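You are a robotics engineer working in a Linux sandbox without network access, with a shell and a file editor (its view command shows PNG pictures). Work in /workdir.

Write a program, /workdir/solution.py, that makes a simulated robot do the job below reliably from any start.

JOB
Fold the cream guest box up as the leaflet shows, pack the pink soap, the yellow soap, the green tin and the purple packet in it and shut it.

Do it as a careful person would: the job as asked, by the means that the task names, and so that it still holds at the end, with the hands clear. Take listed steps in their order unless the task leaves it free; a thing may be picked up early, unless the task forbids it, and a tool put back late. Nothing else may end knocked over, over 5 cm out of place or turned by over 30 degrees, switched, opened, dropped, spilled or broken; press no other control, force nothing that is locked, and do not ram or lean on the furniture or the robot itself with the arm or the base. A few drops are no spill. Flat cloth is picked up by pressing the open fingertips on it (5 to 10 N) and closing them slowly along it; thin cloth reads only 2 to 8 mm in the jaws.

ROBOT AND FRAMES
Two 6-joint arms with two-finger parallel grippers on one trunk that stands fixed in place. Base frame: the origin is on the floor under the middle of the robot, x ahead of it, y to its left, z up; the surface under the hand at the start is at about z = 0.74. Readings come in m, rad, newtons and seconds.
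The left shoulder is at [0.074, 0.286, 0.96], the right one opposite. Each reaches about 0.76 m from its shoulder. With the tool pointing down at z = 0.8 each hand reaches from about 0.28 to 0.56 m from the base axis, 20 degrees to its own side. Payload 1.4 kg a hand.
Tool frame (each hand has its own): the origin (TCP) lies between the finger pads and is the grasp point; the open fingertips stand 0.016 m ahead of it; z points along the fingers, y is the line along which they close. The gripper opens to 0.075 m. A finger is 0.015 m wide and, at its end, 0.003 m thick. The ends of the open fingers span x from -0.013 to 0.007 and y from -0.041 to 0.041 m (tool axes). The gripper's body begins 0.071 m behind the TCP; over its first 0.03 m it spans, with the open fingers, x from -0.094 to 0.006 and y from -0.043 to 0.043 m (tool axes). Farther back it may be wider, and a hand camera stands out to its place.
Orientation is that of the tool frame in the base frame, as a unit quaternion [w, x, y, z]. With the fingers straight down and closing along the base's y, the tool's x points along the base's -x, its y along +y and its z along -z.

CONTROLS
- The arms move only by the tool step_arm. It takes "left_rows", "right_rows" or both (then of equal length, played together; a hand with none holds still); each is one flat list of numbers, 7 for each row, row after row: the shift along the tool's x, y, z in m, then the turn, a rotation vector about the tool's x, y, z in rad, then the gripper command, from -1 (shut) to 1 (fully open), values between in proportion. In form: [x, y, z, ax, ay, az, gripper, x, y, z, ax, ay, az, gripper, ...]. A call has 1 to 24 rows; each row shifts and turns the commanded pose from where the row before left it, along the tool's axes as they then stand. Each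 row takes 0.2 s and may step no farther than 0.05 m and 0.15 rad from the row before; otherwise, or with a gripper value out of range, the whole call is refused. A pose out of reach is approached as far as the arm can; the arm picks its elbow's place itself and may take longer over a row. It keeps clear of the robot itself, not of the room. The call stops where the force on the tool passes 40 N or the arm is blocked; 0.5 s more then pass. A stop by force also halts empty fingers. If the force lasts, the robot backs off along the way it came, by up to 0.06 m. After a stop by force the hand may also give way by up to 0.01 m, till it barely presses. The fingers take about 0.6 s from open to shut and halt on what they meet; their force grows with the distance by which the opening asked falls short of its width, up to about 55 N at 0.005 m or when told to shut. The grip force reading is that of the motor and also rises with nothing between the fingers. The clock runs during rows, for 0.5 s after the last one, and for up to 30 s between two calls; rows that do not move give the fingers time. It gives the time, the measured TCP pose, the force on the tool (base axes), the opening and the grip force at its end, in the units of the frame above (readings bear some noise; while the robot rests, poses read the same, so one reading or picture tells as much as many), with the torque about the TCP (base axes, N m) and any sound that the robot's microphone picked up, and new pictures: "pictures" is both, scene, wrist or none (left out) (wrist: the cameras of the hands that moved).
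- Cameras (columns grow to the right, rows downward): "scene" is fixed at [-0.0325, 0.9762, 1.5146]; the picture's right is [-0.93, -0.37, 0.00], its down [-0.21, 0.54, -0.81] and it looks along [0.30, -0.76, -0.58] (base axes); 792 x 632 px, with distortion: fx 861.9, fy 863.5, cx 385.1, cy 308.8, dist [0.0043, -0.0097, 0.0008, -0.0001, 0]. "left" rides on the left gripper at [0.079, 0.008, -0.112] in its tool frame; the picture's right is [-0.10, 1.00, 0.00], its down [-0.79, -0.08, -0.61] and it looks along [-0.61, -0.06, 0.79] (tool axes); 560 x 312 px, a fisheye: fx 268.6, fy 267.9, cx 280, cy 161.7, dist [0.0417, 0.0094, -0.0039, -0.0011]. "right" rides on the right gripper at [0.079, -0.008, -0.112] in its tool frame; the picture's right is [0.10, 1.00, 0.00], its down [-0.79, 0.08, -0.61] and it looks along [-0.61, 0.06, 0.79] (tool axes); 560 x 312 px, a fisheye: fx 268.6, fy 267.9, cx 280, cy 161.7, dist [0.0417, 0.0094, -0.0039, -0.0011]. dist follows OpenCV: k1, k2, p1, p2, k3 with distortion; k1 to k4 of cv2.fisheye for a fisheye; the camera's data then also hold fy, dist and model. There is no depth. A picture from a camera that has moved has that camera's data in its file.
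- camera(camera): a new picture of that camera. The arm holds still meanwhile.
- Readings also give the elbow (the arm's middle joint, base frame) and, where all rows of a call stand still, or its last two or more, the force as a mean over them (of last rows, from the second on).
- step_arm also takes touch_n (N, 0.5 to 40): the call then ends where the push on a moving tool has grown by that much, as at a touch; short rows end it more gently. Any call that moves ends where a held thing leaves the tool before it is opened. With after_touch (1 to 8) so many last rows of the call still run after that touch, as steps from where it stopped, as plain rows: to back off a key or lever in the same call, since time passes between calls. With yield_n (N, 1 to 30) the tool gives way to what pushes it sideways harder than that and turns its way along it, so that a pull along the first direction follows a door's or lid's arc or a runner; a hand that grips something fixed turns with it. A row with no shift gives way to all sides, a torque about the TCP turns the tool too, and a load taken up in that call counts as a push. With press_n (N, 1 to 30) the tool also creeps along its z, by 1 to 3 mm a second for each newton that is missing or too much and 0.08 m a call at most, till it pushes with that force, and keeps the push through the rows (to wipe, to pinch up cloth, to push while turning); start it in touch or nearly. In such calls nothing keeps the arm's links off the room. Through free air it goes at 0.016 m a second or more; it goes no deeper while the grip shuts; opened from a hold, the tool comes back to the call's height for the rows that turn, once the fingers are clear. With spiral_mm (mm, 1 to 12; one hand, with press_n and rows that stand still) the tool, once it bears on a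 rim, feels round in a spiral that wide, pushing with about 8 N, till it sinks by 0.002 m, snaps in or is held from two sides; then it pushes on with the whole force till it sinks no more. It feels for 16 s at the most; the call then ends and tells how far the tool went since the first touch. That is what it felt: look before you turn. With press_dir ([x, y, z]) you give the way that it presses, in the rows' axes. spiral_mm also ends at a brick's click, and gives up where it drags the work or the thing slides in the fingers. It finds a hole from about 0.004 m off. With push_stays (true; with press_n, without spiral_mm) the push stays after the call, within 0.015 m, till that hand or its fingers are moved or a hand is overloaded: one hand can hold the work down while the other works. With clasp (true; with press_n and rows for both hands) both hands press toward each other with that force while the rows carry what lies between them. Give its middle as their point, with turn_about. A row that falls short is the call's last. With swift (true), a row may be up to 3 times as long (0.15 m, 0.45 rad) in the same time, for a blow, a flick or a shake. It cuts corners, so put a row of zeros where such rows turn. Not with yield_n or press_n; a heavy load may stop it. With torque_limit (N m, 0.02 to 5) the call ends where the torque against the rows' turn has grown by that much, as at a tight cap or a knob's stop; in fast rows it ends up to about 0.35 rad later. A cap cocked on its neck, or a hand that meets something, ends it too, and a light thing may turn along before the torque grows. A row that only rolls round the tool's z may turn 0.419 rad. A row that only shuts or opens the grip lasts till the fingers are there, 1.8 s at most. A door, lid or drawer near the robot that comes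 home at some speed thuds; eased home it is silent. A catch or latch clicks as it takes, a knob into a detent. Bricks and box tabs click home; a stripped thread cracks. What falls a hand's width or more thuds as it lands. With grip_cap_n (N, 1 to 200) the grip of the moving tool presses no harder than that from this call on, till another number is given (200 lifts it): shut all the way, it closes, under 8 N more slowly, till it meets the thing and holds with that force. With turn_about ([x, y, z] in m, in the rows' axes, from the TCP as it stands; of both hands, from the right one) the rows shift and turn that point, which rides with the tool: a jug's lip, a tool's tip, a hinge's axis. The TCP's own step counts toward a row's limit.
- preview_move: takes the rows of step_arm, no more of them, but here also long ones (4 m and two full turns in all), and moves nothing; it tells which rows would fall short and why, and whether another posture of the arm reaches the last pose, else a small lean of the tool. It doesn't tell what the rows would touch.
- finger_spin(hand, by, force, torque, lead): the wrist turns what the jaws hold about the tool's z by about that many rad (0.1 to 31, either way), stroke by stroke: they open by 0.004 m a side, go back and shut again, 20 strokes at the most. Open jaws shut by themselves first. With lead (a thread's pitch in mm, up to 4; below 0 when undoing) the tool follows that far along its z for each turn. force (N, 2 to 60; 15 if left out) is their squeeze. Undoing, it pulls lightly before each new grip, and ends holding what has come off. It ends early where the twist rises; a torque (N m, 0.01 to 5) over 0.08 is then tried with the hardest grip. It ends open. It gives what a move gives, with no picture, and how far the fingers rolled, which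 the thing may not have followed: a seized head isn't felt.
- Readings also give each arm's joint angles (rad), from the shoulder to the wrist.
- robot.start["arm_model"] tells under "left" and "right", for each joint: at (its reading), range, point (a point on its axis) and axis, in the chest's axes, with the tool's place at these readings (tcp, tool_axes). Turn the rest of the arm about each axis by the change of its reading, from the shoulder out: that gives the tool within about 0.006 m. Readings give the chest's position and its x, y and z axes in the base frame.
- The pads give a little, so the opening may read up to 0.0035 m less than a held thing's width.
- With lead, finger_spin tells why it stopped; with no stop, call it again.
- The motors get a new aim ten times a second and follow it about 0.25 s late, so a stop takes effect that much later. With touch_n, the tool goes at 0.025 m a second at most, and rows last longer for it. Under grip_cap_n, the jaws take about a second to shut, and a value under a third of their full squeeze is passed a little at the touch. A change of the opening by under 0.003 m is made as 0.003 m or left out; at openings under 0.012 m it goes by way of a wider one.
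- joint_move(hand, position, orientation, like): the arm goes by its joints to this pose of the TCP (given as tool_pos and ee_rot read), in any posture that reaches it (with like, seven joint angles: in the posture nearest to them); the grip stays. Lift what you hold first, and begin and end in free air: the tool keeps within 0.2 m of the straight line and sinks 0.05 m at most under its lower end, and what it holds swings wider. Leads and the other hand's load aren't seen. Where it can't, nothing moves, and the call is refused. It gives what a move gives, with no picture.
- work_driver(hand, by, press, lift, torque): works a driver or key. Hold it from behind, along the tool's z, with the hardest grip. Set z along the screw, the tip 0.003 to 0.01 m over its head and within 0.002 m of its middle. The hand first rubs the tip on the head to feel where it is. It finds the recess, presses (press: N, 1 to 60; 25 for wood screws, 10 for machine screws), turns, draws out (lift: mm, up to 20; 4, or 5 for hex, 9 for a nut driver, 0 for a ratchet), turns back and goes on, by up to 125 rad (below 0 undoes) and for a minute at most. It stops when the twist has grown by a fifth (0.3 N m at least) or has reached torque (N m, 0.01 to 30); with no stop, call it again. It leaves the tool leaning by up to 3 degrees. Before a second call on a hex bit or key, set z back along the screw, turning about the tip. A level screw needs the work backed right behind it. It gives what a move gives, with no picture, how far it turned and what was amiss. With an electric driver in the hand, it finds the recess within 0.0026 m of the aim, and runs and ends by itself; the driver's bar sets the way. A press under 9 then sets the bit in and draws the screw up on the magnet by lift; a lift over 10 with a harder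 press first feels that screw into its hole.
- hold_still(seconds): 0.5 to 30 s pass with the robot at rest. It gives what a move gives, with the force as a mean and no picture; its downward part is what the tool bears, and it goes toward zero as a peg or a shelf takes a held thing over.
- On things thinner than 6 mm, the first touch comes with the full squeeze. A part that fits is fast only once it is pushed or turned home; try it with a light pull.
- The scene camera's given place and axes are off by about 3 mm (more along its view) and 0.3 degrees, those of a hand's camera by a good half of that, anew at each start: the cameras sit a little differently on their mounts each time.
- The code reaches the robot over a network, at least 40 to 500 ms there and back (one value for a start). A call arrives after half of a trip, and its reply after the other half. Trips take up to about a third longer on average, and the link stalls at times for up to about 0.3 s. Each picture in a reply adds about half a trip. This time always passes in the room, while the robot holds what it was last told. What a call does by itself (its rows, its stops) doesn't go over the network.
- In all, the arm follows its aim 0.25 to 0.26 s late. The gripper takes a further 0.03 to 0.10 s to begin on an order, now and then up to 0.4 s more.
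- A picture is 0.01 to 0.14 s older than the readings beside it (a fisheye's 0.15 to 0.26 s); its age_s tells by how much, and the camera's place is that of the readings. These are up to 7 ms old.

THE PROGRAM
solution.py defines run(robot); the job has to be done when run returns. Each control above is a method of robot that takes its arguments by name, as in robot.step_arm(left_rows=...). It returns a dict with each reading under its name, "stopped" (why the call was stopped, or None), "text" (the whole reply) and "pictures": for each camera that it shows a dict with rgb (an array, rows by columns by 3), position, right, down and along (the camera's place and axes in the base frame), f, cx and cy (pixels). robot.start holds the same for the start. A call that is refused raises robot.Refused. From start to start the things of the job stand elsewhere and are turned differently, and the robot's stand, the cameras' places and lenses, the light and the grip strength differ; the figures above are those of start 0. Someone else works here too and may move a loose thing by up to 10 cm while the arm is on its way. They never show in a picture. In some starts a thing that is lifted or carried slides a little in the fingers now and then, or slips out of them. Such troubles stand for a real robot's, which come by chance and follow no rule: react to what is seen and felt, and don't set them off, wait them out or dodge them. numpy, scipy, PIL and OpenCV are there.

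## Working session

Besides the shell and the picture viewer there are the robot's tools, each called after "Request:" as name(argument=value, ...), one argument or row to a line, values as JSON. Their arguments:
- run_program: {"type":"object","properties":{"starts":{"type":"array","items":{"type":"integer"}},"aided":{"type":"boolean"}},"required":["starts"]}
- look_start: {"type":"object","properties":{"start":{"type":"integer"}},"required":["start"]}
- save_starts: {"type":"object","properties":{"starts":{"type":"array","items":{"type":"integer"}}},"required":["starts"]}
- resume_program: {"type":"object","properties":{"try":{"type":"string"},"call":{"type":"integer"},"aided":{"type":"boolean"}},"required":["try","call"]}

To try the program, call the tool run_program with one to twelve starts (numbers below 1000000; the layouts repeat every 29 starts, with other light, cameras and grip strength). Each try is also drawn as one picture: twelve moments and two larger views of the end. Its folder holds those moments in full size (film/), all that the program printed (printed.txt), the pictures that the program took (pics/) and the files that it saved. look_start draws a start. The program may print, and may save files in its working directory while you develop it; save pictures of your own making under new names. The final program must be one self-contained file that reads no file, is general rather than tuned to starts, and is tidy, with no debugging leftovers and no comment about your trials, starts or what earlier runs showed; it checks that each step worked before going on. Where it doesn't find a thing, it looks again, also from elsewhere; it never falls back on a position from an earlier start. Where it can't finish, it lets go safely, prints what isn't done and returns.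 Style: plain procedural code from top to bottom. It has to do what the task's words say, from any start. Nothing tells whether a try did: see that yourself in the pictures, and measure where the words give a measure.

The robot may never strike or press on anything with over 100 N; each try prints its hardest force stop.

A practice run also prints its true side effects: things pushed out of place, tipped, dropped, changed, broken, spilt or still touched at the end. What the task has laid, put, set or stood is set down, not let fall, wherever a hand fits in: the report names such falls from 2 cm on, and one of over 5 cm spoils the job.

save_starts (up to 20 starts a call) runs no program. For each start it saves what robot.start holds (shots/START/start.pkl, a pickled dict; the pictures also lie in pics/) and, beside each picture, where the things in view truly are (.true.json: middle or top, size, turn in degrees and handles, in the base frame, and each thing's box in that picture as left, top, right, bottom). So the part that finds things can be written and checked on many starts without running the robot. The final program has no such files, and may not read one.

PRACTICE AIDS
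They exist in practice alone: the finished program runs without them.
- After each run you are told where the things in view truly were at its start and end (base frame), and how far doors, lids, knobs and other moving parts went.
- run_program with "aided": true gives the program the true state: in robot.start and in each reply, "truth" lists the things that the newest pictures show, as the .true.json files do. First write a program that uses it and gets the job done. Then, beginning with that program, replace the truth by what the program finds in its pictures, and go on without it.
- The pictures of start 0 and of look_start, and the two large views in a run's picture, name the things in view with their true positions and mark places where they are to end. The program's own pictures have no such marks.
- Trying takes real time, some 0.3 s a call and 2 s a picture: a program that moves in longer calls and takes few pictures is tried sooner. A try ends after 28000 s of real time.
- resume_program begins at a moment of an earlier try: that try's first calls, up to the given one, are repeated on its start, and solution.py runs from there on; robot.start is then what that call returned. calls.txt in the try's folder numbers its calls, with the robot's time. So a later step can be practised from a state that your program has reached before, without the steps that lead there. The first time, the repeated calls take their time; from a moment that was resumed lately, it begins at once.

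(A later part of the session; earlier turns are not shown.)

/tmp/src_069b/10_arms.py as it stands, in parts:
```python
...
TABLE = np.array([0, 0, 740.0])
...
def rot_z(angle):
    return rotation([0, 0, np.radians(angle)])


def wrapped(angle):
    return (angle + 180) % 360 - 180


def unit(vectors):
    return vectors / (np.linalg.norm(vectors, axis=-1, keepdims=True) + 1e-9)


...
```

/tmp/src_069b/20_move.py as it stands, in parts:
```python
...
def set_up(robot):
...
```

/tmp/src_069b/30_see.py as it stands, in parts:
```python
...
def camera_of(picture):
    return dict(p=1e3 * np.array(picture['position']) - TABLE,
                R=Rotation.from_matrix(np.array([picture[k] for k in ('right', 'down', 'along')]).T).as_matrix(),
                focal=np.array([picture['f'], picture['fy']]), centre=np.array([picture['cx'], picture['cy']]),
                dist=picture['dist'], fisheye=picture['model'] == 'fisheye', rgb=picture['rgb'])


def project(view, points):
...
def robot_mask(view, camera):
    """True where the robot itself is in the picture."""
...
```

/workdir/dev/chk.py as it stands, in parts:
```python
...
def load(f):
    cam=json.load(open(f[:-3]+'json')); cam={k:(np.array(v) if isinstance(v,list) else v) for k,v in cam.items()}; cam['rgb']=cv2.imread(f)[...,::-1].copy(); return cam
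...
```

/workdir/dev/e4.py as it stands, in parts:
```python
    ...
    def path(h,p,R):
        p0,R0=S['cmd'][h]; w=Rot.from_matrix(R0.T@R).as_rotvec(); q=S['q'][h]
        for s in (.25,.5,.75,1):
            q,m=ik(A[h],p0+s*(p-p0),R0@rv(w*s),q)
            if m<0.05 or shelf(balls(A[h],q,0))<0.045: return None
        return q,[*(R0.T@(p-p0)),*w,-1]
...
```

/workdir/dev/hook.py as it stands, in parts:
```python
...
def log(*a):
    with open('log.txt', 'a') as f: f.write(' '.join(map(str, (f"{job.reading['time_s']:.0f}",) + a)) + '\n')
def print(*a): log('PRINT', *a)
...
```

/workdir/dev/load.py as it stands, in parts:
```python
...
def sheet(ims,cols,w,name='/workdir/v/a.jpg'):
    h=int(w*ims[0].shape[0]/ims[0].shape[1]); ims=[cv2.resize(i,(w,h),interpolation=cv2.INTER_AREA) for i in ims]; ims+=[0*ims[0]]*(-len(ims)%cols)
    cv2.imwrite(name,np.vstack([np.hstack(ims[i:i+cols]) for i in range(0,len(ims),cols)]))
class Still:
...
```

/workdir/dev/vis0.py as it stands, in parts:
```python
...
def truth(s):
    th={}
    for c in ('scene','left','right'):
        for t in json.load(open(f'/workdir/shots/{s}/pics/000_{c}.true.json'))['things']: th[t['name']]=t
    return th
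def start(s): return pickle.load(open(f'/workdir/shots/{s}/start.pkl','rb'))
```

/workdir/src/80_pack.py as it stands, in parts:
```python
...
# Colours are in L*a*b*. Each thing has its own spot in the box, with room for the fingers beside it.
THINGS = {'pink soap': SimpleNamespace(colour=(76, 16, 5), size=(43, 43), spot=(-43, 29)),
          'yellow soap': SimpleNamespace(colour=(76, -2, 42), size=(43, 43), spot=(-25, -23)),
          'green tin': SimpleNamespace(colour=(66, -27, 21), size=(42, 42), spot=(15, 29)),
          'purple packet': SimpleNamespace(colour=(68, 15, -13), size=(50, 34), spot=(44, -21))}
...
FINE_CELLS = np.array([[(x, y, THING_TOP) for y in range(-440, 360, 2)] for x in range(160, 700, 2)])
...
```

View /workdir/v/a.jpg

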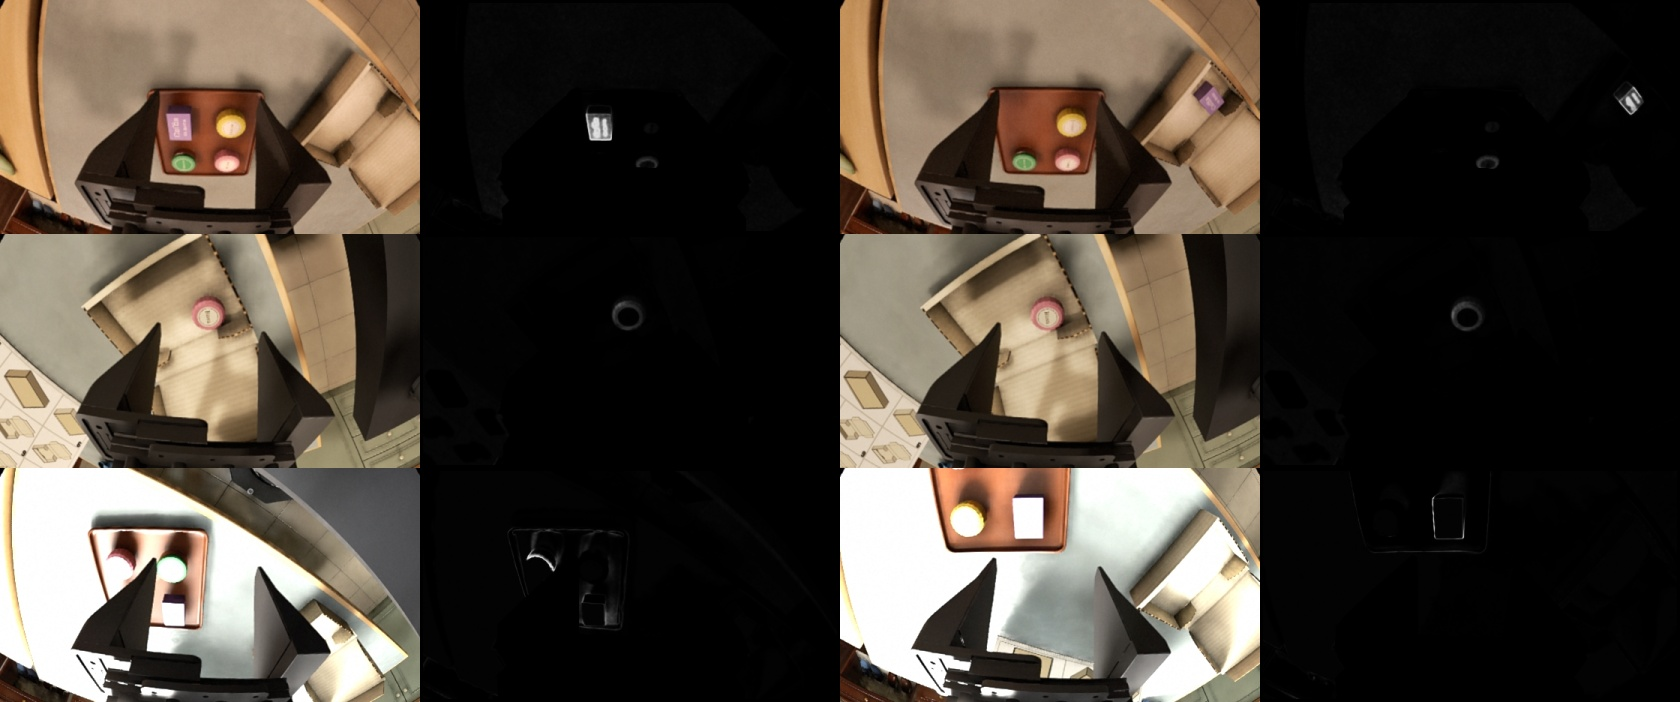

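```bash
cd /workdir; export OMP_NUM_THREADS=1 OPENBLAS_NUM_THREADS=1; ls shots | wc -l; ls shots | sort -n | tr '\n' ' '; cat dev/vis0.py | head -20; ls runs/*/find01.pkl | cut -d/ -f2 | tr '\n' ' '; df -h . | tail -1; cat > dev/sg.py <<'E'
exec(open('/workdir/dev/load.py').read())
ims=[]
for a in sys.argv[1:]:
    r,ns=a.split(':')
    for n in ns.split(','):
        v,name,res,t=pickle.load(open(f'/workdir/runs/{r}/find{int(n):02d}.pkl','rb'))
        ims+=[cv2.resize(v['rgb'][...,::-1],(560,312))]
sheet(ims,3,540)
E
python3 dev/sg.py 072_start172:1,2,3,4,5,6,7,8
```

```text
43
0 1 2 3 4 5 6 7 8 9 10 11 12 13 14 15 16 17 18 19 20 21 22 23 24 25 26 27 28 29 30 31 32 33 34 35 36 37 38 39 60 70 75 import numpy as np, cv2, json, pickle
def project(cam, P):
    P=np.asarray(P,float)
    R=np.array([cam['right'],cam['down'],cam['along']]); q=(P-np.array(cam['position']))@R.T
    d=cam['dist']
    if cam['model']=='fisheye':
        r=np.hypot(q[...,0],q[...,1])+1e-12; th=np.arctan2(r,q[...,2]); t2=th*th
        s=th*(1+t2*(d[0]+t2*(d[1]+t2*(d[2]+t2*d[3]))))/r
        x,y=q[...,0]*s,q[...,1]*s
    else:
        a,b=q[...,0]/q[...,2],q[...,1]/q[...,2]; r2=a*a+b*b; k=1+r2*(d[0]+r2*(d[1]+r2*d[4]))
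        x=a*k+2*d[2]*a*b+d[3]*(r2+2*a*a); y=b*k+d[2]*(r2+2*b*b)+2*d[3]*a*b
    return np.stack([cam['f']*x+cam['cx'],cam['fy']*y+cam['cy']],-1)
def truth(s):
    th={}
    for c in ('scene','left','right'):
        for t in json.load(open(f'/workdir/shots/{s}/pics/000_{c}.true.json'))['things']: th[t['name']]=t
    return th
def start(s): return pickle.load(open(f'/workdir/shots/{s}/start.pkl','rb'))
062_start29 063_start29 064_start60 067_start100 067_start104 067_start109 067_start90 067_start94 067_start96 067_start97 067_start98 069_start116 069_start118 069_start121 069_start122 069_start128 069_start130 069_start131 069_start132 069_start135 069_start136 069_start139 072_start154 072_start155 072_start156 072_start162 072_start163 072_start166 072_start167 072_start169 072_start171 072_start172 072_start173 /dev/vda        252G   11G   71G  14% /
```

View /workdir/v/a.jpg

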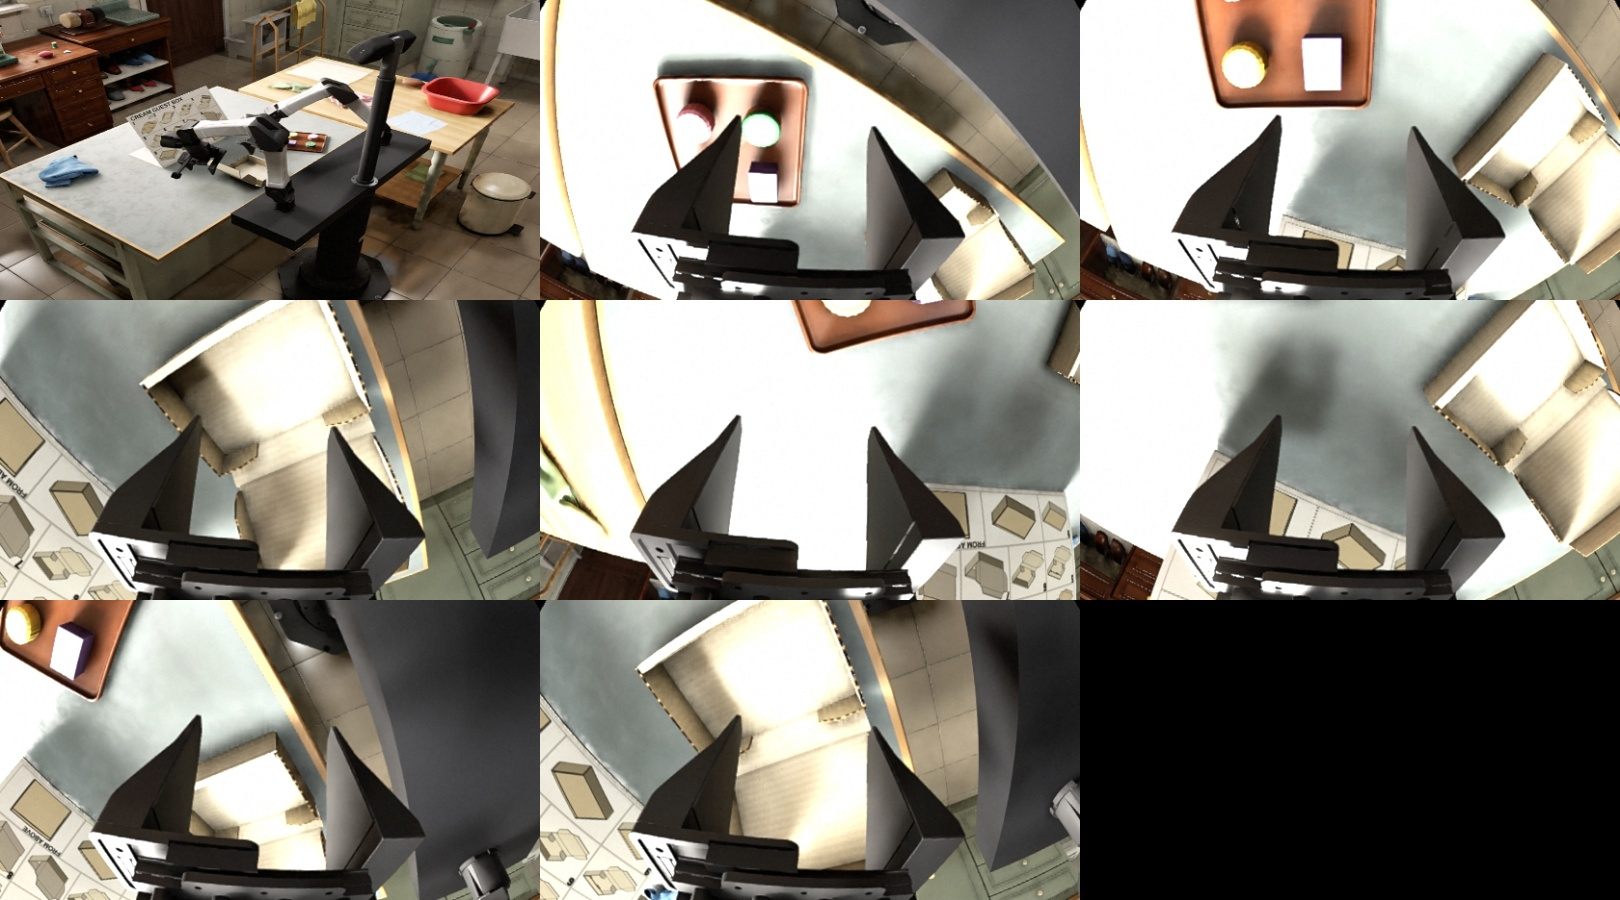

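Request:
save_starts(
  starts=[1000,1001,1002,1003,1004,1005,1006,1007,1008,1009,1010,1011,1012,1013,1014,1015,1016,1017,1018,1019],
)

```text
shots/1000: start.pkl, pics/000_scene.true.json, pics/000_right.true.json, pics/000_left.true.json
shots/1001: start.pkl, pics/000_scene.true.json, pics/000_right.true.json, pics/000_left.true.json
shots/1002: start.pkl, pics/000_scene.true.json, pics/000_right.true.json, pics/000_left.true.json
shots/1003: start.pkl, pics/000_scene.true.json, pics/000_right.true.json, pics/000_left.true.json
shots/1004: start.pkl, pics/000_scene.true.json, pics/000_right.true.json, pics/000_left.true.json
shots/1005: start.pkl, pics/000_scene.true.json, pics/000_right.true.json, pics/000_left.true.json
shots/1006: start.pkl, pics/000_scene.true.json, pics/000_right.true.json, pics/000_left.true.json
shots/1007: start.pkl, pics/000_scene.true.json, pics/000_right.true.json, pics/000_left.true.json
shots/1008: start.pkl, pics/000_scene.true.json, pics/000_right.true.json, pics/000_left.true.json
shots/1009: start.pkl, pics/000_scene.true.json, pics/000_right.true.json, pics/000_left.true.json
shots/1010: start.pkl, pics/000_scene.true.json, pics/000_right.true.json, pics/000_left.true.json
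shots/1011: start.pkl, pics/000_scene.true.json, pics/000_right.true.json, pics/000_left.true.json
shots/1012: start.pkl, pics/000_scene.true.json, pics/000_right.true.json, pics/000_left.true.json
shots/1013: start.pkl, pics/000_scene.true.json, pics/000_right.true.json, pics/000_left.true.json
shots/1014: start.pkl, pics/000_scene.true.json, pics/000_right.true.json, pics/000_left.true.json
shots/1015: start.pkl, pics/000_scene.true.json, pics/000_right.true.json, pics/000_left.true.json
shots/1016: start.pkl, pics/000_scene.true.json, pics/000_right.true.json, pics/000_left.true.json
shots/1017: start.pkl, pics/000_scene.true.json, pics/000_right.true.json, pics/000_left.true.json
shots/1018: start.pkl, pics/000_scene.true.json, pics/000_right.true.json, pics/000_left.true.json
shots/1019: start.pkl, pics/000_scene.true.json, pics/000_right.true.json, pics/000_left.true.json
```

Request:
save_starts(
  starts=[1020,1021,1022,1023,1024,1025,1026,1027,1028,1029,1030,1031,1032,1033,1034,1035,1036,1037,1038,1039],
)

```text
shots/1020: start.pkl, pics/000_scene.true.json, pics/000_right.true.json, pics/000_left.true.json
shots/1021: start.pkl, pics/000_scene.true.json, pics/000_right.true.json, pics/000_left.true.json
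shots/1022: start.pkl, pics/000_scene.true.json, pics/000_right.true.json, pics/000_left.true.json
shots/1023: start.pkl, pics/000_scene.true.json, pics/000_right.true.json, pics/000_left.true.json
shots/1024: start.pkl, pics/000_scene.true.json, pics/000_right.true.json, pics/000_left.true.json
shots/1025: start.pkl, pics/000_scene.true.json, pics/000_right.true.json, pics/000_left.true.json
shots/1026: start.pkl, pics/000_scene.true.json, pics/000_right.true.json, pics/000_left.true.json
shots/1027: start.pkl, pics/000_scene.true.json, pics/000_right.true.json, pics/000_left.true.json
shots/1028: start.pkl, pics/000_scene.true.json, pics/000_right.true.json, pics/000_left.true.json
shots/1029: start.pkl, pics/000_scene.true.json, pics/000_right.true.json, pics/000_left.true.json
shots/1030: start.pkl, pics/000_scene.true.json, pics/000_right.true.json, pics/000_left.true.json
shots/1031: start.pkl, pics/000_scene.true.json, pics/000_right.true.json, pics/000_left.true.json
shots/1032: start.pkl, pics/000_scene.true.json, pics/000_right.true.json, pics/000_left.true.json
shots/1033: start.pkl, pics/000_scene.true.json, pics/000_right.true.json, pics/000_left.true.json
shots/1034: start.pkl, pics/000_scene.true.json, pics/000_right.true.json, pics/000_left.true.json
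shots/1035: start.pkl, pics/000_scene.true.json, pics/000_right.true.json, pics/000_left.true.json
shots/1036: start.pkl, pics/000_scene.true.json, pics/000_right.true.json, pics/000_left.true.json
shots/1037: start.pkl, pics/000_scene.true.json, pics/000_right.true.json, pics/000_left.true.json
shots/1038: start.pkl, pics/000_scene.true.json, pics/000_right.true.json, pics/000_left.true.json
shots/1039: start.pkl, pics/000_scene.true.json, pics/000_right.true.json, pics/000_left.true.json
```

```bash
cd /workdir; export OMP_NUM_THREADS=1 OPENBLAS_NUM_THREADS=1; cat > dev/tc.py <<'E'
exec(open('/workdir/dev/load.py').read())
ims=[]
for s in sorted(map(int,os.listdir('/workdir/shots'))):
    st=start(s); th=truth(s); v=camera_of(st['pictures']['right'])
    u=project(v,np.array(th['cherry wood tray']['centre'])*1e3-TABLE)
    if not(30<u[0]<530 and 15<u[1]<290): continue
    im=cv2.resize(cv2.getRectSubPix(v['rgb'][...,::-1].copy(),(150,150),tuple(map(float,u))),(165,165))
    cv2.putText(im,str(s),(2,12),0,.45,(255,0,0),1); ims.append(im)
print(len(ims)); sheet(ims,10,165)
print(th['pink soap'],th['green tin'],th['purple packet'],th['cherry wood tray'])
E
python3 dev/tc.py
```

```text
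Traceback (most recent call last):
  File "/workdir/dev/tc.py", line 5, in <module>
    u=project(v,np.array(th['cherry wood tray']['centre'])*1e3-TABLE)
                         ~~^^^^^^^^^^^^^^^^^^^^
KeyError: 'cherry wood tray'
```

View /workdir/v/a.jpg

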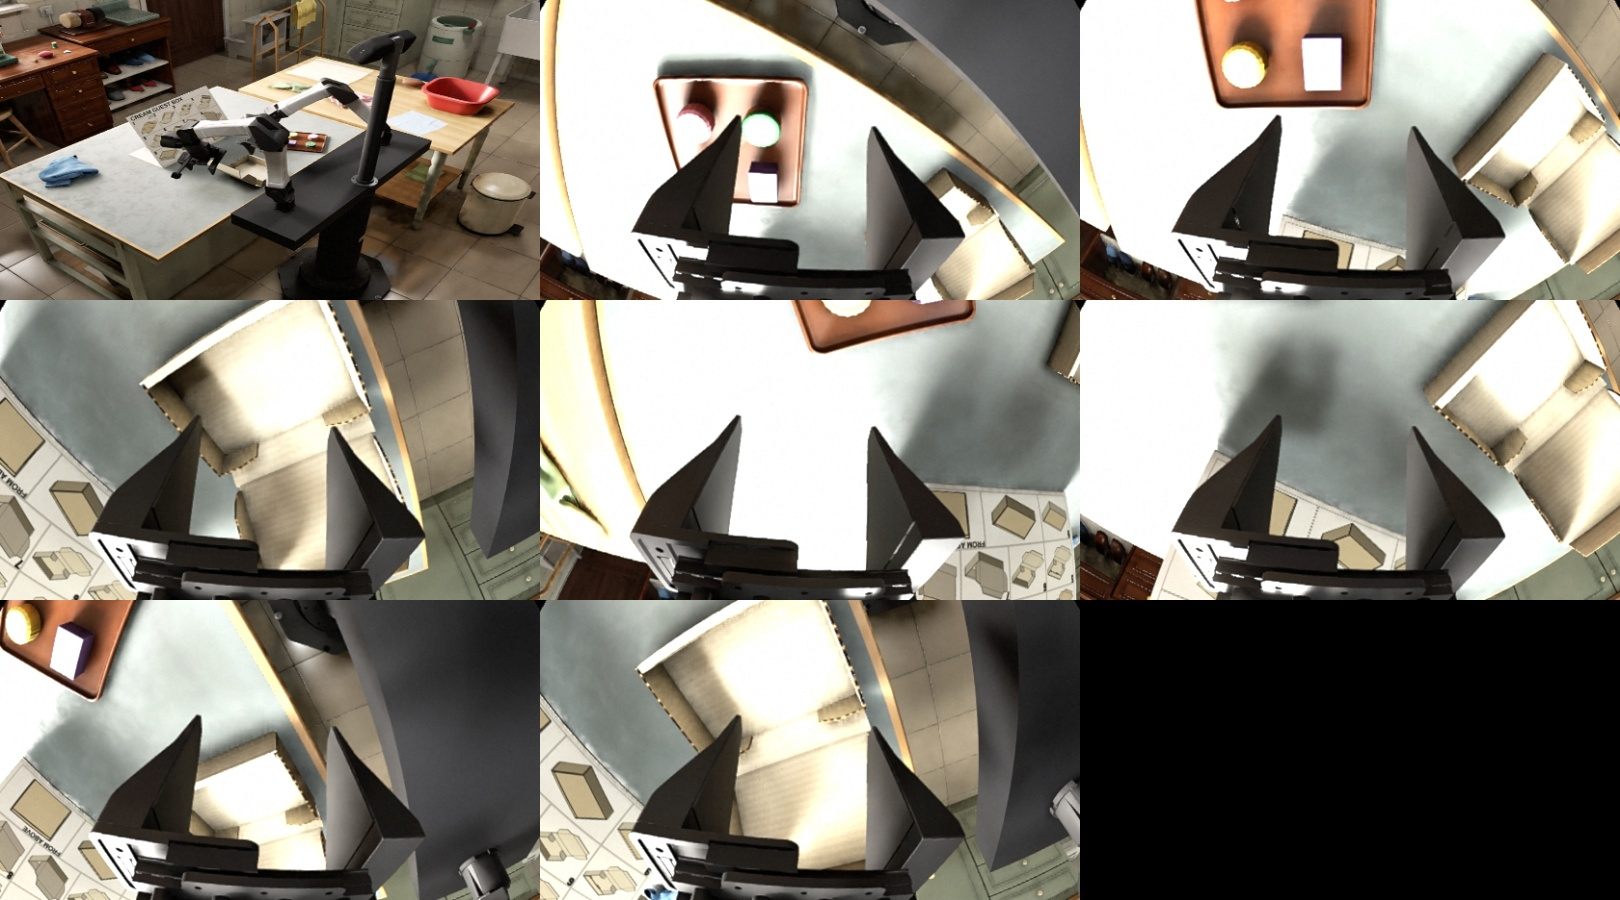

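```bash
cd /workdir; export OMP_NUM_THREADS=1 OPENBLAS_NUM_THREADS=1; sed -i "s/^    u=project/    if 'cherry wood tray' not in th: continue\n    u=project/" dev/tc.py; python3 dev/tc.py
```

```text
63
{'name': 'pink soap', 'centre': [0.499, -0.138, 0.756], 'size': [0.043, 0.043, 0.022], 'yaw': 137.0, 'tilt': 0, 'foot_top_z': [0.745, 0.767], 'box': [255, 146, 280, 170]} {'name': 'green tin', 'centre': [0.447, -0.193, 0.755], 'size': [0.042, 0.042, 0.021], 'yaw': 137.0, 'tilt': 0, 'foot_top_z': [0.745, 0.766], 'box': [221, 119, 248, 146]} {'name': 'purple packet', 'centre': [0.385, -0.136, 0.756], 'size': [0.05, 0.034, 0.022], 'yaw': 137.0, 'tilt': 0, 'foot_top_z': [0.745, 0.767], 'box': [253, 79, 292, 119]} {'name': 'cherry wood tray', 'centre': [0.442, -0.137, 0.746], 'size': [0.19, 0.17, 0.012], 'yaw': 137.0, 'tilt': 0, 'foot_top_z': [0.74, 0.752], 'box': [197, 57, 342, 182]}
```

View /workdir/v/a.jpg

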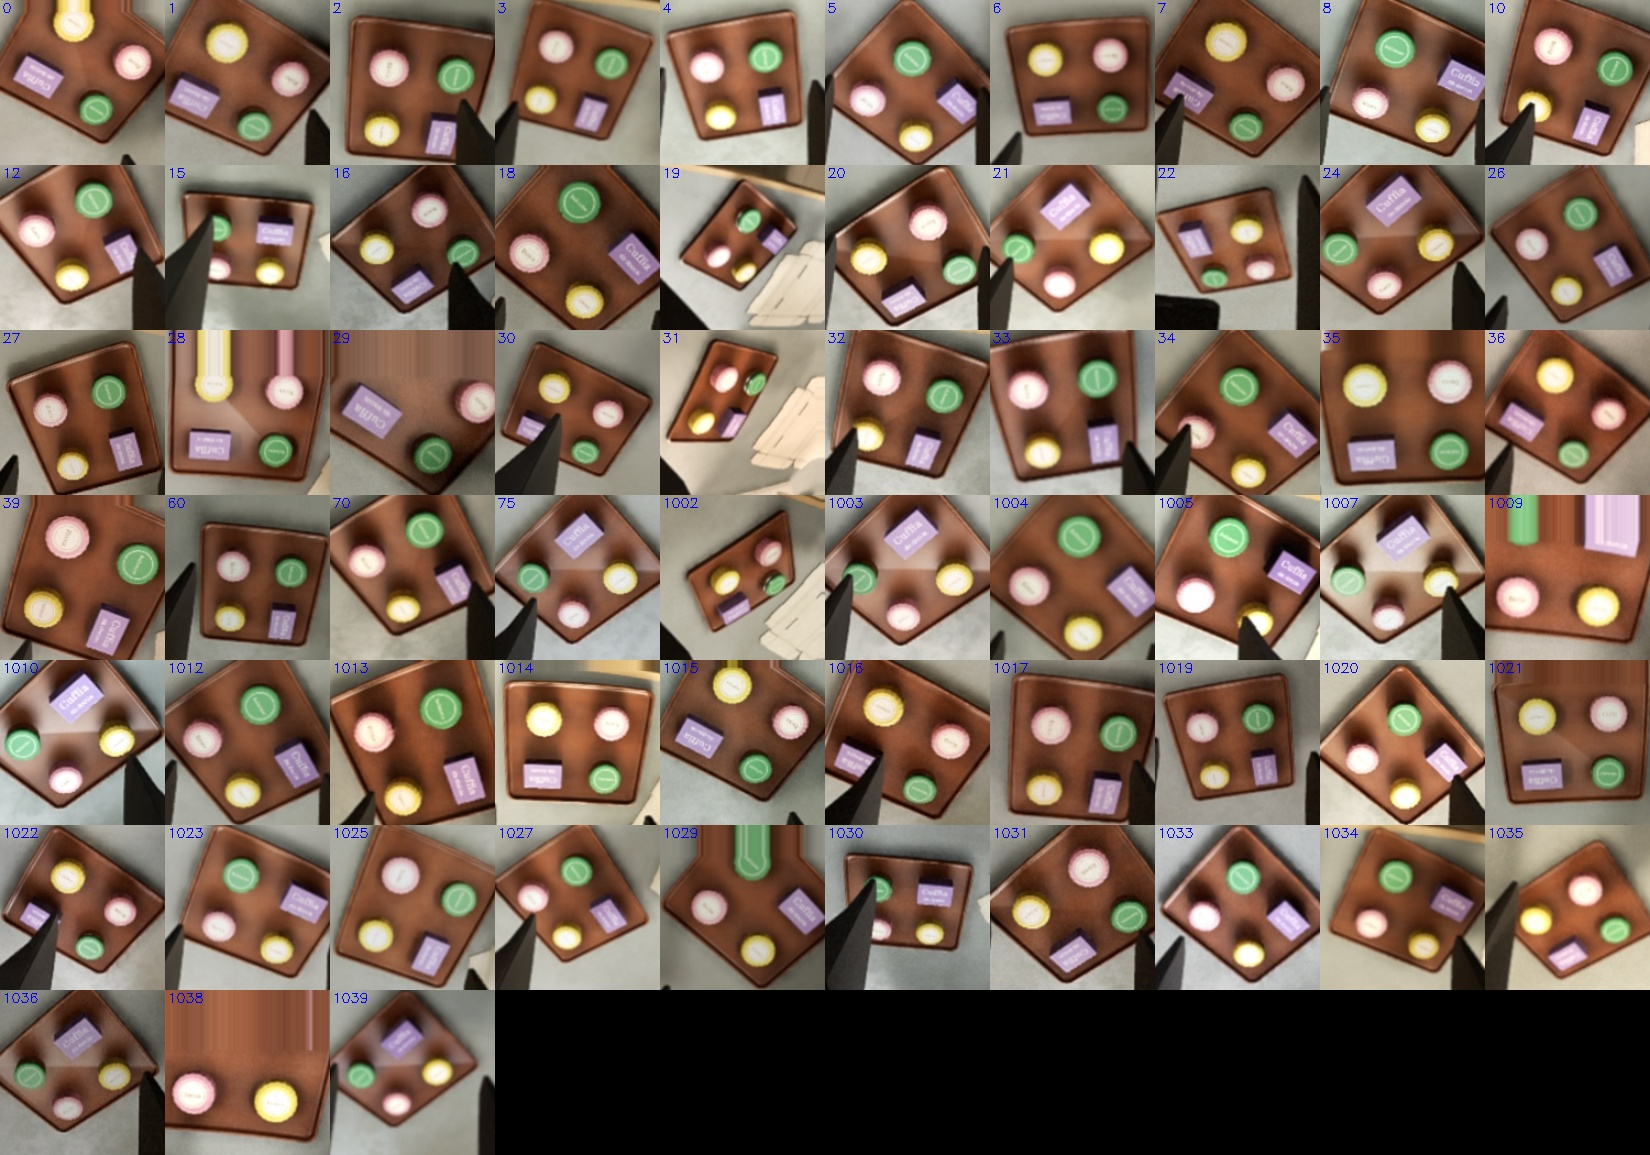

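```bash
cd /workdir; export OMP_NUM_THREADS=1 OPENBLAS_NUM_THREADS=1; cat > dev/mkset.py <<'E'
exec(open('/workdir/dev/load.py').read())
import re
S=[]
def plan_of(v):
    m=project(v,FINE_CELLS).astype(np.float32)
    return cv2.remap(cv2.GaussianBlur(v['rgb'],(0,0),.7),m,None,cv2.INTER_LINEAR), cv2.remap(np.uint8(~v['hidden']),m,None,cv2.INTER_NEAREST)>0
for d in sorted(glob.glob('/workdir/runs/*/find01.pkl')):
    d=os.path.dirname(d); L=[l for l in open(d+'/log.txt') if ' FIND' in l]
    R=[pickle.load(open(f,'rb')) for f in sorted(glob.glob(d+'/find*.pkl'))]
    first={}
    for v,name,res,t in R:
        if t: first.setdefault(name,t)
    if d.endswith('172'): first={n:dict(centre=c+[.756],yaw=27,tilt=0) for n,c in zip(THINGS,([.355,-.293],[.43,-.256],[.321,-.225],[.396,-.188]))}
    for i,(v,name,res,t) in enumerate(R):
        if not t: continue
        T={name:t}
        if d.endswith('172') or i<2: T=first
        S.append(dict(id=f"{d.split('/')[-1]}:{i+1}",plan=plan_of(v),p=v['p'],fish=v['fisheye'],T={n:(np.array(x['centre'])*1e3-TABLE,x['yaw'],x.get('tilt',0)) for n,x in T.items()},cal=True))
for s in sorted(map(int,os.listdir('/workdir/shots'))):
    st=start(s); th=truth(s); set_up(Still(st))
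    for c in ('right','scene'):
        v=camera_of(st['pictures'][c]); v['hidden']=robot_mask(v,c)
        S.append(dict(id=f'{s}:{c}',plan=plan_of(v),p=v['p'],fish=v['fisheye'],T={n:(np.array(th[n]['centre'])*1e3-TABLE,th[n]['yaw'],0) for n in THINGS if n in th},cal=False))
pickle.dump(S,open('/tmp/things.pkl','wb')); print(len(S))
E
time python3 dev/mkset.py; ls -la /tmp/things.pkl
cat > dev/col.py <<'E'
exec(open('/workdir/dev/load.py').read())
S=pickle.load(open('/tmp/things.pkl','rb'))
def tints(plan,seen):
    r,g,b=np.moveaxis(np.log(plan+np.float32(12)),-1,0); t=(r-g)+1j*((r+g)/2-b)
    ok=seen&(plan.max(-1)<240)&(plan.min(-1)>50); c=np.median(t[ok].real)+1j*np.median(t[ok].imag)
    for w in (.12,.08,.06):
        k=t[ok][abs(t[ok]-c)<w]
        if len(k): c=k.mean()
    return t-c,c
H=np.zeros((6,120,120)); C=[]
for s in S:
    if not(s['cal'] and s['fish']): continue
    t,c=tints(*s['plan']); C.append((s['id'],c))
    def add(k,m): H[k]+=np.histogram2d(-t[m].imag,t[m].real,120,[[-1.2,.6],[-.8,1.]])[0]
    for n,(p,yaw,tilt) in s['T'].items():
        if unit(s['p']-p)[2]<.85: continue
        d=np.linalg.norm((FINE_CELLS-p)[...,:2],axis=-1); add(list(THINGS).index(n),(d<19)&s['plan'][1])
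    add(4,s['plan'][1])
ims=[]
for k in range(5):
    im=cv2.applyColorMap(cv2.resize(np.uint8(255*np.log1p(H[k])/np.log1p(H[k].max())),(540,540),interpolation=0),cv2.COLORMAP_JET)
    for g in np.arange(0,540,60): cv2.line(im,(g,0),(g,540),(255,255,255) if g==240 else (90,90,90)); cv2.line(im,(0,g),(540,g),(255,255,255) if g==360 else (90,90,90))
    ims.append(im)
sheet(ims,3,480)
import itertools
for k,g in itertools.groupby(C,lambda x:x[0].split(':')[0]):
    c=np.array([x[1] for x in g]); print(k[9:],*[f'{x:.2f}' for x in (c.real.min(),np.median(c.real),c.real.max(),c.imag.min(),np.median(c.imag),c.imag.max())],end=' | ')
E
python3 dev/col.py
```

```text
962
-rw-r--r-- 1 agent agent 415920641 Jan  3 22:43 /tmp/things.pkl
29 0.01 0.02 0.02 0.09 0.10 0.12 | 29 0.01 0.02 0.02 0.08 0.11 0.12 | 60 -0.00 0.00 0.11 0.09 0.11 0.29 | 100 0.02 0.03 0.03 0.10 0.11 0.12 | 104 -0.01 -0.01 0.01 0.04 0.04 0.06 | 109 0.01 0.03 0.11 0.08 0.11 0.27 | 90 -0.01 0.03 0.08 0.06 0.19 0.26 | 94 0.01 0.02 0.02 0.08 0.10 0.12 | 96 0.00 0.01 0.10 0.04 0.05 0.21 | 97 -0.05 -0.03 0.00 0.02 0.09 0.16 | 98 0.04 0.06 0.12 0.14 0.21 0.30 | 116 0.02 0.03 0.03 0.10 0.12 0.13 | 118 0.00 0.07 0.11 0.09 0.22 0.28 | 121 -0.03 -0.03 0.08 0.04 0.06 0.23 | 122 -0.02 -0.02 -0.01 0.02 0.04 0.06 | 128 -0.03 -0.02 -0.02 0.03 0.04 0.06 | 130 0.01 0.02 0.02 0.09 0.12 0.14 | 131 0.01 0.02 0.03 0.08 0.09 0.10 | 132 -0.02 -0.00 0.09 0.04 0.11 0.23 | 135 -0.06 -0.05 0.02 -0.03 -0.01 0.13 | 136 0.05 0.05 0.10 0.12 0.14 0.23 | 139 0.02 0.03 0.04 0.06 0.10 0.12 | 154 0.01 0.03 0.11 0.08 0.15 0.27 | 155 -0.02 -0.02 0.07 0.04 0.07 0.24 | 156 0.01 0.02 0.03 0.07 0.11 0.13 | 162 -0.07 -0.07 0.01 -0.04 -0.03 0.11 | 163 0.00 0.00 0.00 0.09 0.11 0.12 | 166 0.01 0.01 0.02 0.07 0.07 0.07 | 167 0.14 0.17 0.26 0.24 0.31 0.44 | 169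 0.03 0.03 0.04 0.10 0.10 0.13 | 171 0.04 0.05 0.05 0.13 0.16 0.16 | 172 -0.04 -0.04 0.08 0.02 0.02 0.22 | 173 0.00 0.01 0.02 0.04 0.08 0.09 | 
real	0m13.877s
user	0m7.389s
sys	0m3.509s
```

View /workdir/v/a.jpg

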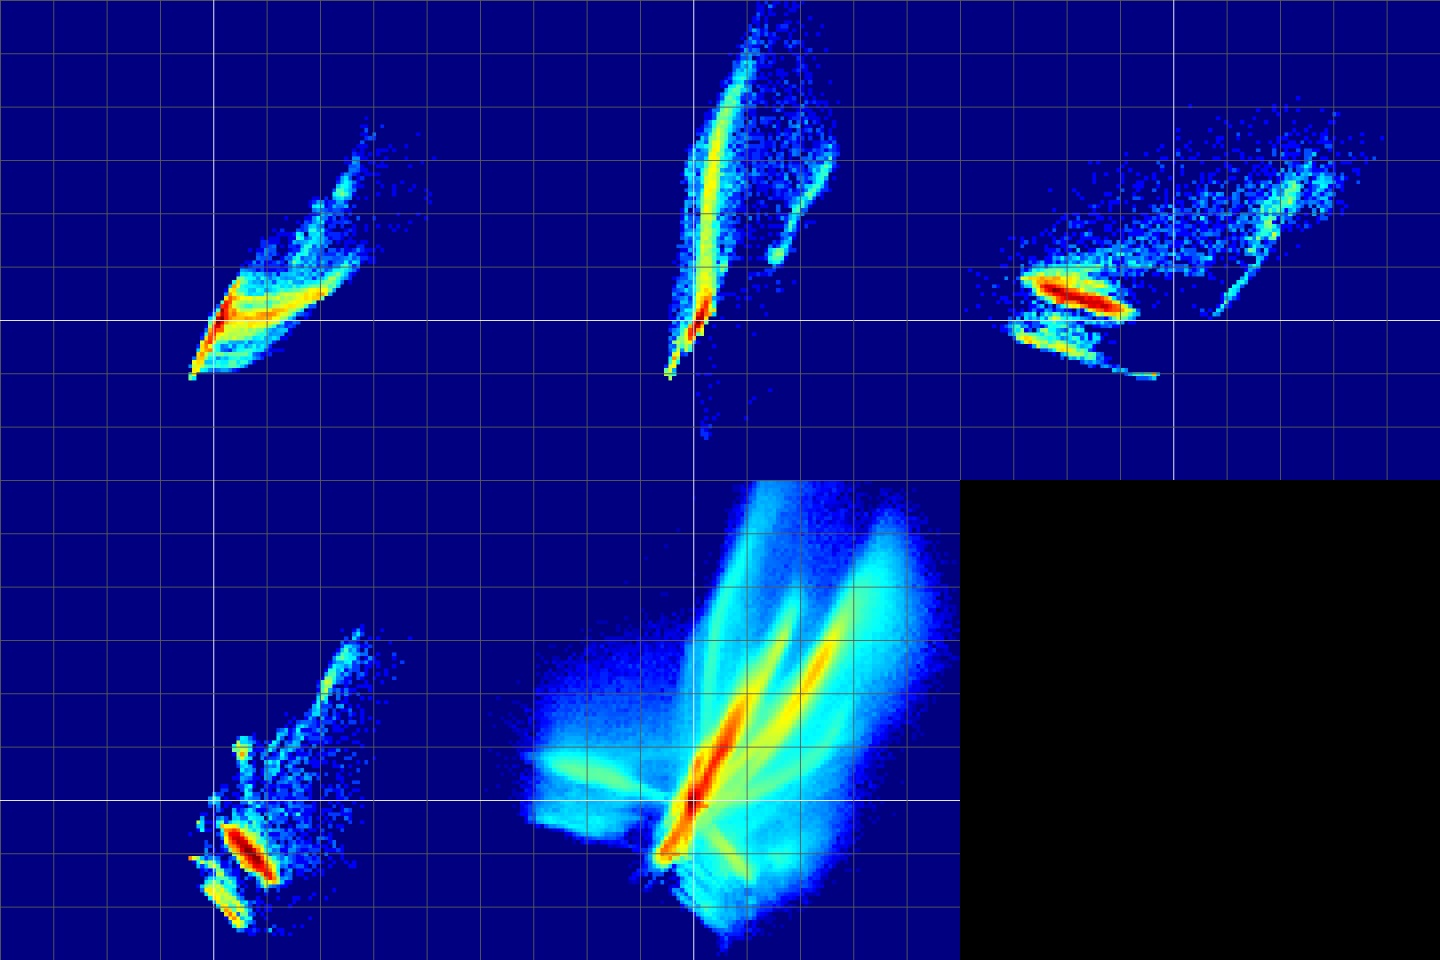

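```bash
cd /workdir; export OMP_NUM_THREADS=1 OPENBLAS_NUM_THREADS=1; cat > dev/f2.py <<'E'
THINGS = {'pink soap': SimpleNamespace(hue=6, leeway=21, depth=0.16, size=(42, 42), spot=(-43, 29)),
          'yellow soap': SimpleNamespace(hue=86, leeway=13, depth=0.32, size=(42, 42), spot=(-25, -23)),
          'green tin': SimpleNamespace(hue=165, leeway=35, depth=0.2, size=(42, 42), spot=(15, 29)),
          'purple packet': SimpleNamespace(hue=-48, leeway=32, depth=0.14, size=(50, 34), spot=(44, -21))}
def tints(plan, seen):
    red, green, blue = np.moveaxis(np.log(plan + 12), -1, 0)
    tint = red - green + 1j * ((red + green) / 2 - blue)
    lit = tint[seen & (plan.max(-1) < 240) & (plan.min(-1) > 50)]
    if len(lit) < 50: return tint * 0
    grey = lit[np.argsort(lit.real + 2 * lit.imag)[len(lit) // 6]]
    for width in (0.12, 0.08, 0.06):
        grey = np.average(lit, weights=np.exp(-abs((lit - grey) / width) ** 4) + 1e-12)
    return (tint - grey) * seen
def likeness(tint, thing):
    off = wrapped(np.degrees(np.angle(tint)) - thing.hue) / thing.leeway
    return np.exp(-off ** 4) * np.clip(2 * abs(tint) / thing.depth - 1, 0, 1)
def edge_directions(picture, floor):
    down, right = np.gradient(picture, axis=(0, 1))
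    doubled = ((down + 1j * right) ** 2).sum(-1)
    return doubled / (cv2.dilate(abs(doubled), np.ones((3, 3))) + floor)
def template(size, yaw):
    x, y = np.einsum('ji,jkl->ikl', rot_z(yaw)[:2, :2], np.mgrid[-42:43:2, -42:43:2])
    if size[0] == size[1]:
        outside = np.hypot(x, y) - size[0] / 2
    else:
        outside = np.maximum(abs(x) - size[0] / 2, abs(y) - size[1] / 2)
    rim, around, line = (np.clip(width - abs(outside - place) / 2, 0, 1) for place, width in ((-3.5, 2), (6, 2.5), (0, 1)))
    return rim / rim.sum() - around / around.sum(), line / line.sum() * edge_directions(outside[..., None], 1e-6)
DISC=np.float32(np.hypot(*np.mgrid[-14:15,-14:15])<14); DISC/=DISC.sum()
def scores_of(plan, seen, name):
    plan=np.float32(plan); tint=tints(plan,seen); size=THINGS[name].size
    like={n:likeness(tint,t) for n,t in THINGS.items()}
    own=like[name]; votes=cv2.filter2D(1.5*own-0.5*sum(like.values()),-1,DISC)
    edges=edge_directions(plan,150)*seen
    yaws = range(0, 1 if size[0] == size[1] else 180, 5)
    A,B=[],[]
    for yaw in yaws:
        c,e=template(size,yaw)
        A.append(cv2.filter2D(own,-1,c)); B.append(cv2.filter2D(edges.real,-1,e.real)+cv2.filter2D(edges.imag,-1,e.imag))
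    return np.array(A),np.array(B),votes,yaws
E
cat > dev/ef.py <<'E'
exec(open('/workdir/dev/load.py').read()); exec(open('/workdir/dev/f2.py').read())
S=pickle.load(open('/tmp/things.pkl','rb')); out=[]
for i,s in enumerate(S):
    for n,(p,yaw,tilt) in s['T'].items():
        A,B,V,yaws=scores_of(*s['plan'],n)
        sc=(A+B)*np.clip(V/.05,0,1)
        d=np.linalg.norm((FINE_CELLS-p)[...,:2],axis=-1); tol=14 if s['cal'] or not s['fish'] else 42
        vis=s['plan'][1][d<24].mean() if (d<24).any() else 0
        row=dict(i=i,id=s['id'],n=n,vis=vis,up=unit(s['p']-p)[2],fish=s['fish'],cal=s['cal'],tilt=tilt)
        for k,m in (('hit',d<tol),('miss',d>tol+18)):
            j=np.unravel_index((sc*m).argmax(),sc.shape); row[k]=(sc[j]*m[j[1:]],A[j],B[j],V[j[1:]],FINE_CELLS[j[1:]],wrapped(2*(yaws[j[0]]-yaw))/2,FINE_CELLS[j[1:]]-p)
        out.append(row)
pickle.dump(out,open('/tmp/ef.pkl','wb'))
E
cat > dev/eg.py <<'E'
import pickle,numpy as np
np.set_printoptions(precision=2,suppress=True,linewidth=200)
O=pickle.load(open('/tmp/ef.pkl','rb'))
for lab,f in (('top',lambda r:r['fish'] and r['up']>.92),('obl',lambda r:r['fish'] and .6<r['up']<=.92),('scene',lambda r:not r['fish'])):
    for n in sorted({r['n'] for r in O}):
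        R=[r for r in O if r['n']==n and f(r)]; H=np.array([r['hit'][:4] for r in R if r['vis']>.95]); M=np.array([r['miss'][:4] for r in R])
        print(lab,n[:4],len(H),'hit',*[np.percentile(H[:,k],[0,2,10,50]) for k in range(4)],'miss',np.percentile(M[:,0],[50,90,98,100]))
E
time python3 dev/ef.py; python3 dev/eg.py
```

```text
top gree 63 hit [1.37 1.38 1.46 1.58] [0.76 0.81 0.89 0.92] [0.5  0.51 0.57 0.65] [0.47 0.48 0.51 0.53] miss [0.05 0.15 0.2  0.28]
top pink 55 hit [0.9  0.92 1.22 1.5 ] [0.3  0.4  0.58 0.81] [0.32 0.39 0.59 0.69] [0.13 0.15 0.23 0.33] miss [0.16 0.29 0.4  0.43]
top purp 47 hit [0.15 0.31 1.44 1.56] [0.11 0.13 0.89 0.94] [0.15 0.18 0.5  0.63] [0.03 0.12 0.62 0.69] miss [0.33 0.54 0.61 0.74]
top yell 62 hit [0.32 0.34 1.22 1.5 ] [0.05 0.06 0.71 0.87] [0.25 0.29 0.47 0.65] [0.06 0.08 0.28 0.33] miss [0.19 0.3  0.32 0.34]
obl gree 158 hit [0.   0.44 1.18 1.43] [-0.    0.1   0.72  0.91] [-0.    0.32  0.41  0.53] [-0.    0.08  0.5   0.55] miss [0.1  0.25 0.36 1.42]
obl pink 193 hit [0.05 0.54 0.95 1.27] [-0.01  0.23  0.48  0.7 ] [0.06 0.29 0.37 0.53] [0.05 0.11 0.25 0.35] miss [0.2  0.41 0.53 0.97]
obl purp 172 hit [0.06 0.41 1.15 1.46] [0.05 0.13 0.6  0.87] [0.09 0.16 0.42 0.59] [0.02 0.11 0.57 0.7 ] miss [0.4  0.55 0.67 1.4 ]
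obl yell 139 hit [0.66 0.69 0.76 1.33] [0.16 0.23 0.27 0.7 ] [0.35 0.4  0.47 0.61] [0.2  0.23 0.3  0.36] miss [0.23 0.35 0.47 0.55]
scene gree 65 hit [0.   0.27 1.25 1.5 ] [-0.    0.27  0.7   0.89] [-0.03 -0.02  0.47  0.63] [-0.07  0.44  0.5   0.55] miss [0.11 0.26 0.49 0.59]
scene pink 61 hit [0.19 0.31 0.76 1.22] [-0.03  0.07  0.12  0.53] [0.11 0.2  0.49 0.66] [0.13 0.18 0.23 0.4 ] miss [0.23 0.48 0.73 0.86]
scene purp 76 hit [0.   0.69 1.24 1.41] [-0.02  0.28  0.63  0.75] [-0.    0.28  0.56  0.67] [-0.    0.29  0.61  0.71] miss [0.4  0.65 1.01 1.11]
scene yell 75 hit [0.   0.36 0.94 1.19] [-0.    0.15  0.35  0.51] [-0.01  0.17  0.53  0.67] [-0.07  0.14  0.26  0.38] miss [0.26 0.54 0.67 0.78]
real	6m48.228s
user	6m28.124s
sys	0m0.839s
```

```bash
cd /workdir; export OMP_NUM_THREADS=1 OPENBLAS_NUM_THREADS=1; cat > dev/eh.py <<'E'
exec(open('/workdir/dev/load.py').read())
S=pickle.load(open('/tmp/things.pkl','rb')); O=pickle.load(open('/tmp/ef.pkl','rb')); ims=[]
for r in O:
    for k,bad in (('hit',r['vis']>.95 and (r['up']>.6 or not r['fish']) and r['hit'][0]<.7),('miss',r['miss'][0]>.7 and r['miss'][0]>r['hit'][0]-.1)):
        if not bad: continue
        c=(r[k][4][:2]-[160,-440])/2
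        im=cv2.resize(cv2.getRectSubPix(S[r['i']]['plan'][0][...,::-1].copy(),(55,55),(float(c[1]),float(c[0]))),(165,165),interpolation=cv2.INTER_CUBIC)
        for j,t in enumerate((r['id'].replace('start','')+' '+r['n'][:3],f"{k} {r[k][0]:.2f} u{r['up']:.2f}")): cv2.putText(im,t,(2,12+148*j),0,.42,(255,0,0) if k=='hit' else (0,0,255),1)
        ims.append(im)
print(len(ims)); sheet(ims[:70],10,165)
E
python3 dev/eh.py
```

```text
63
```

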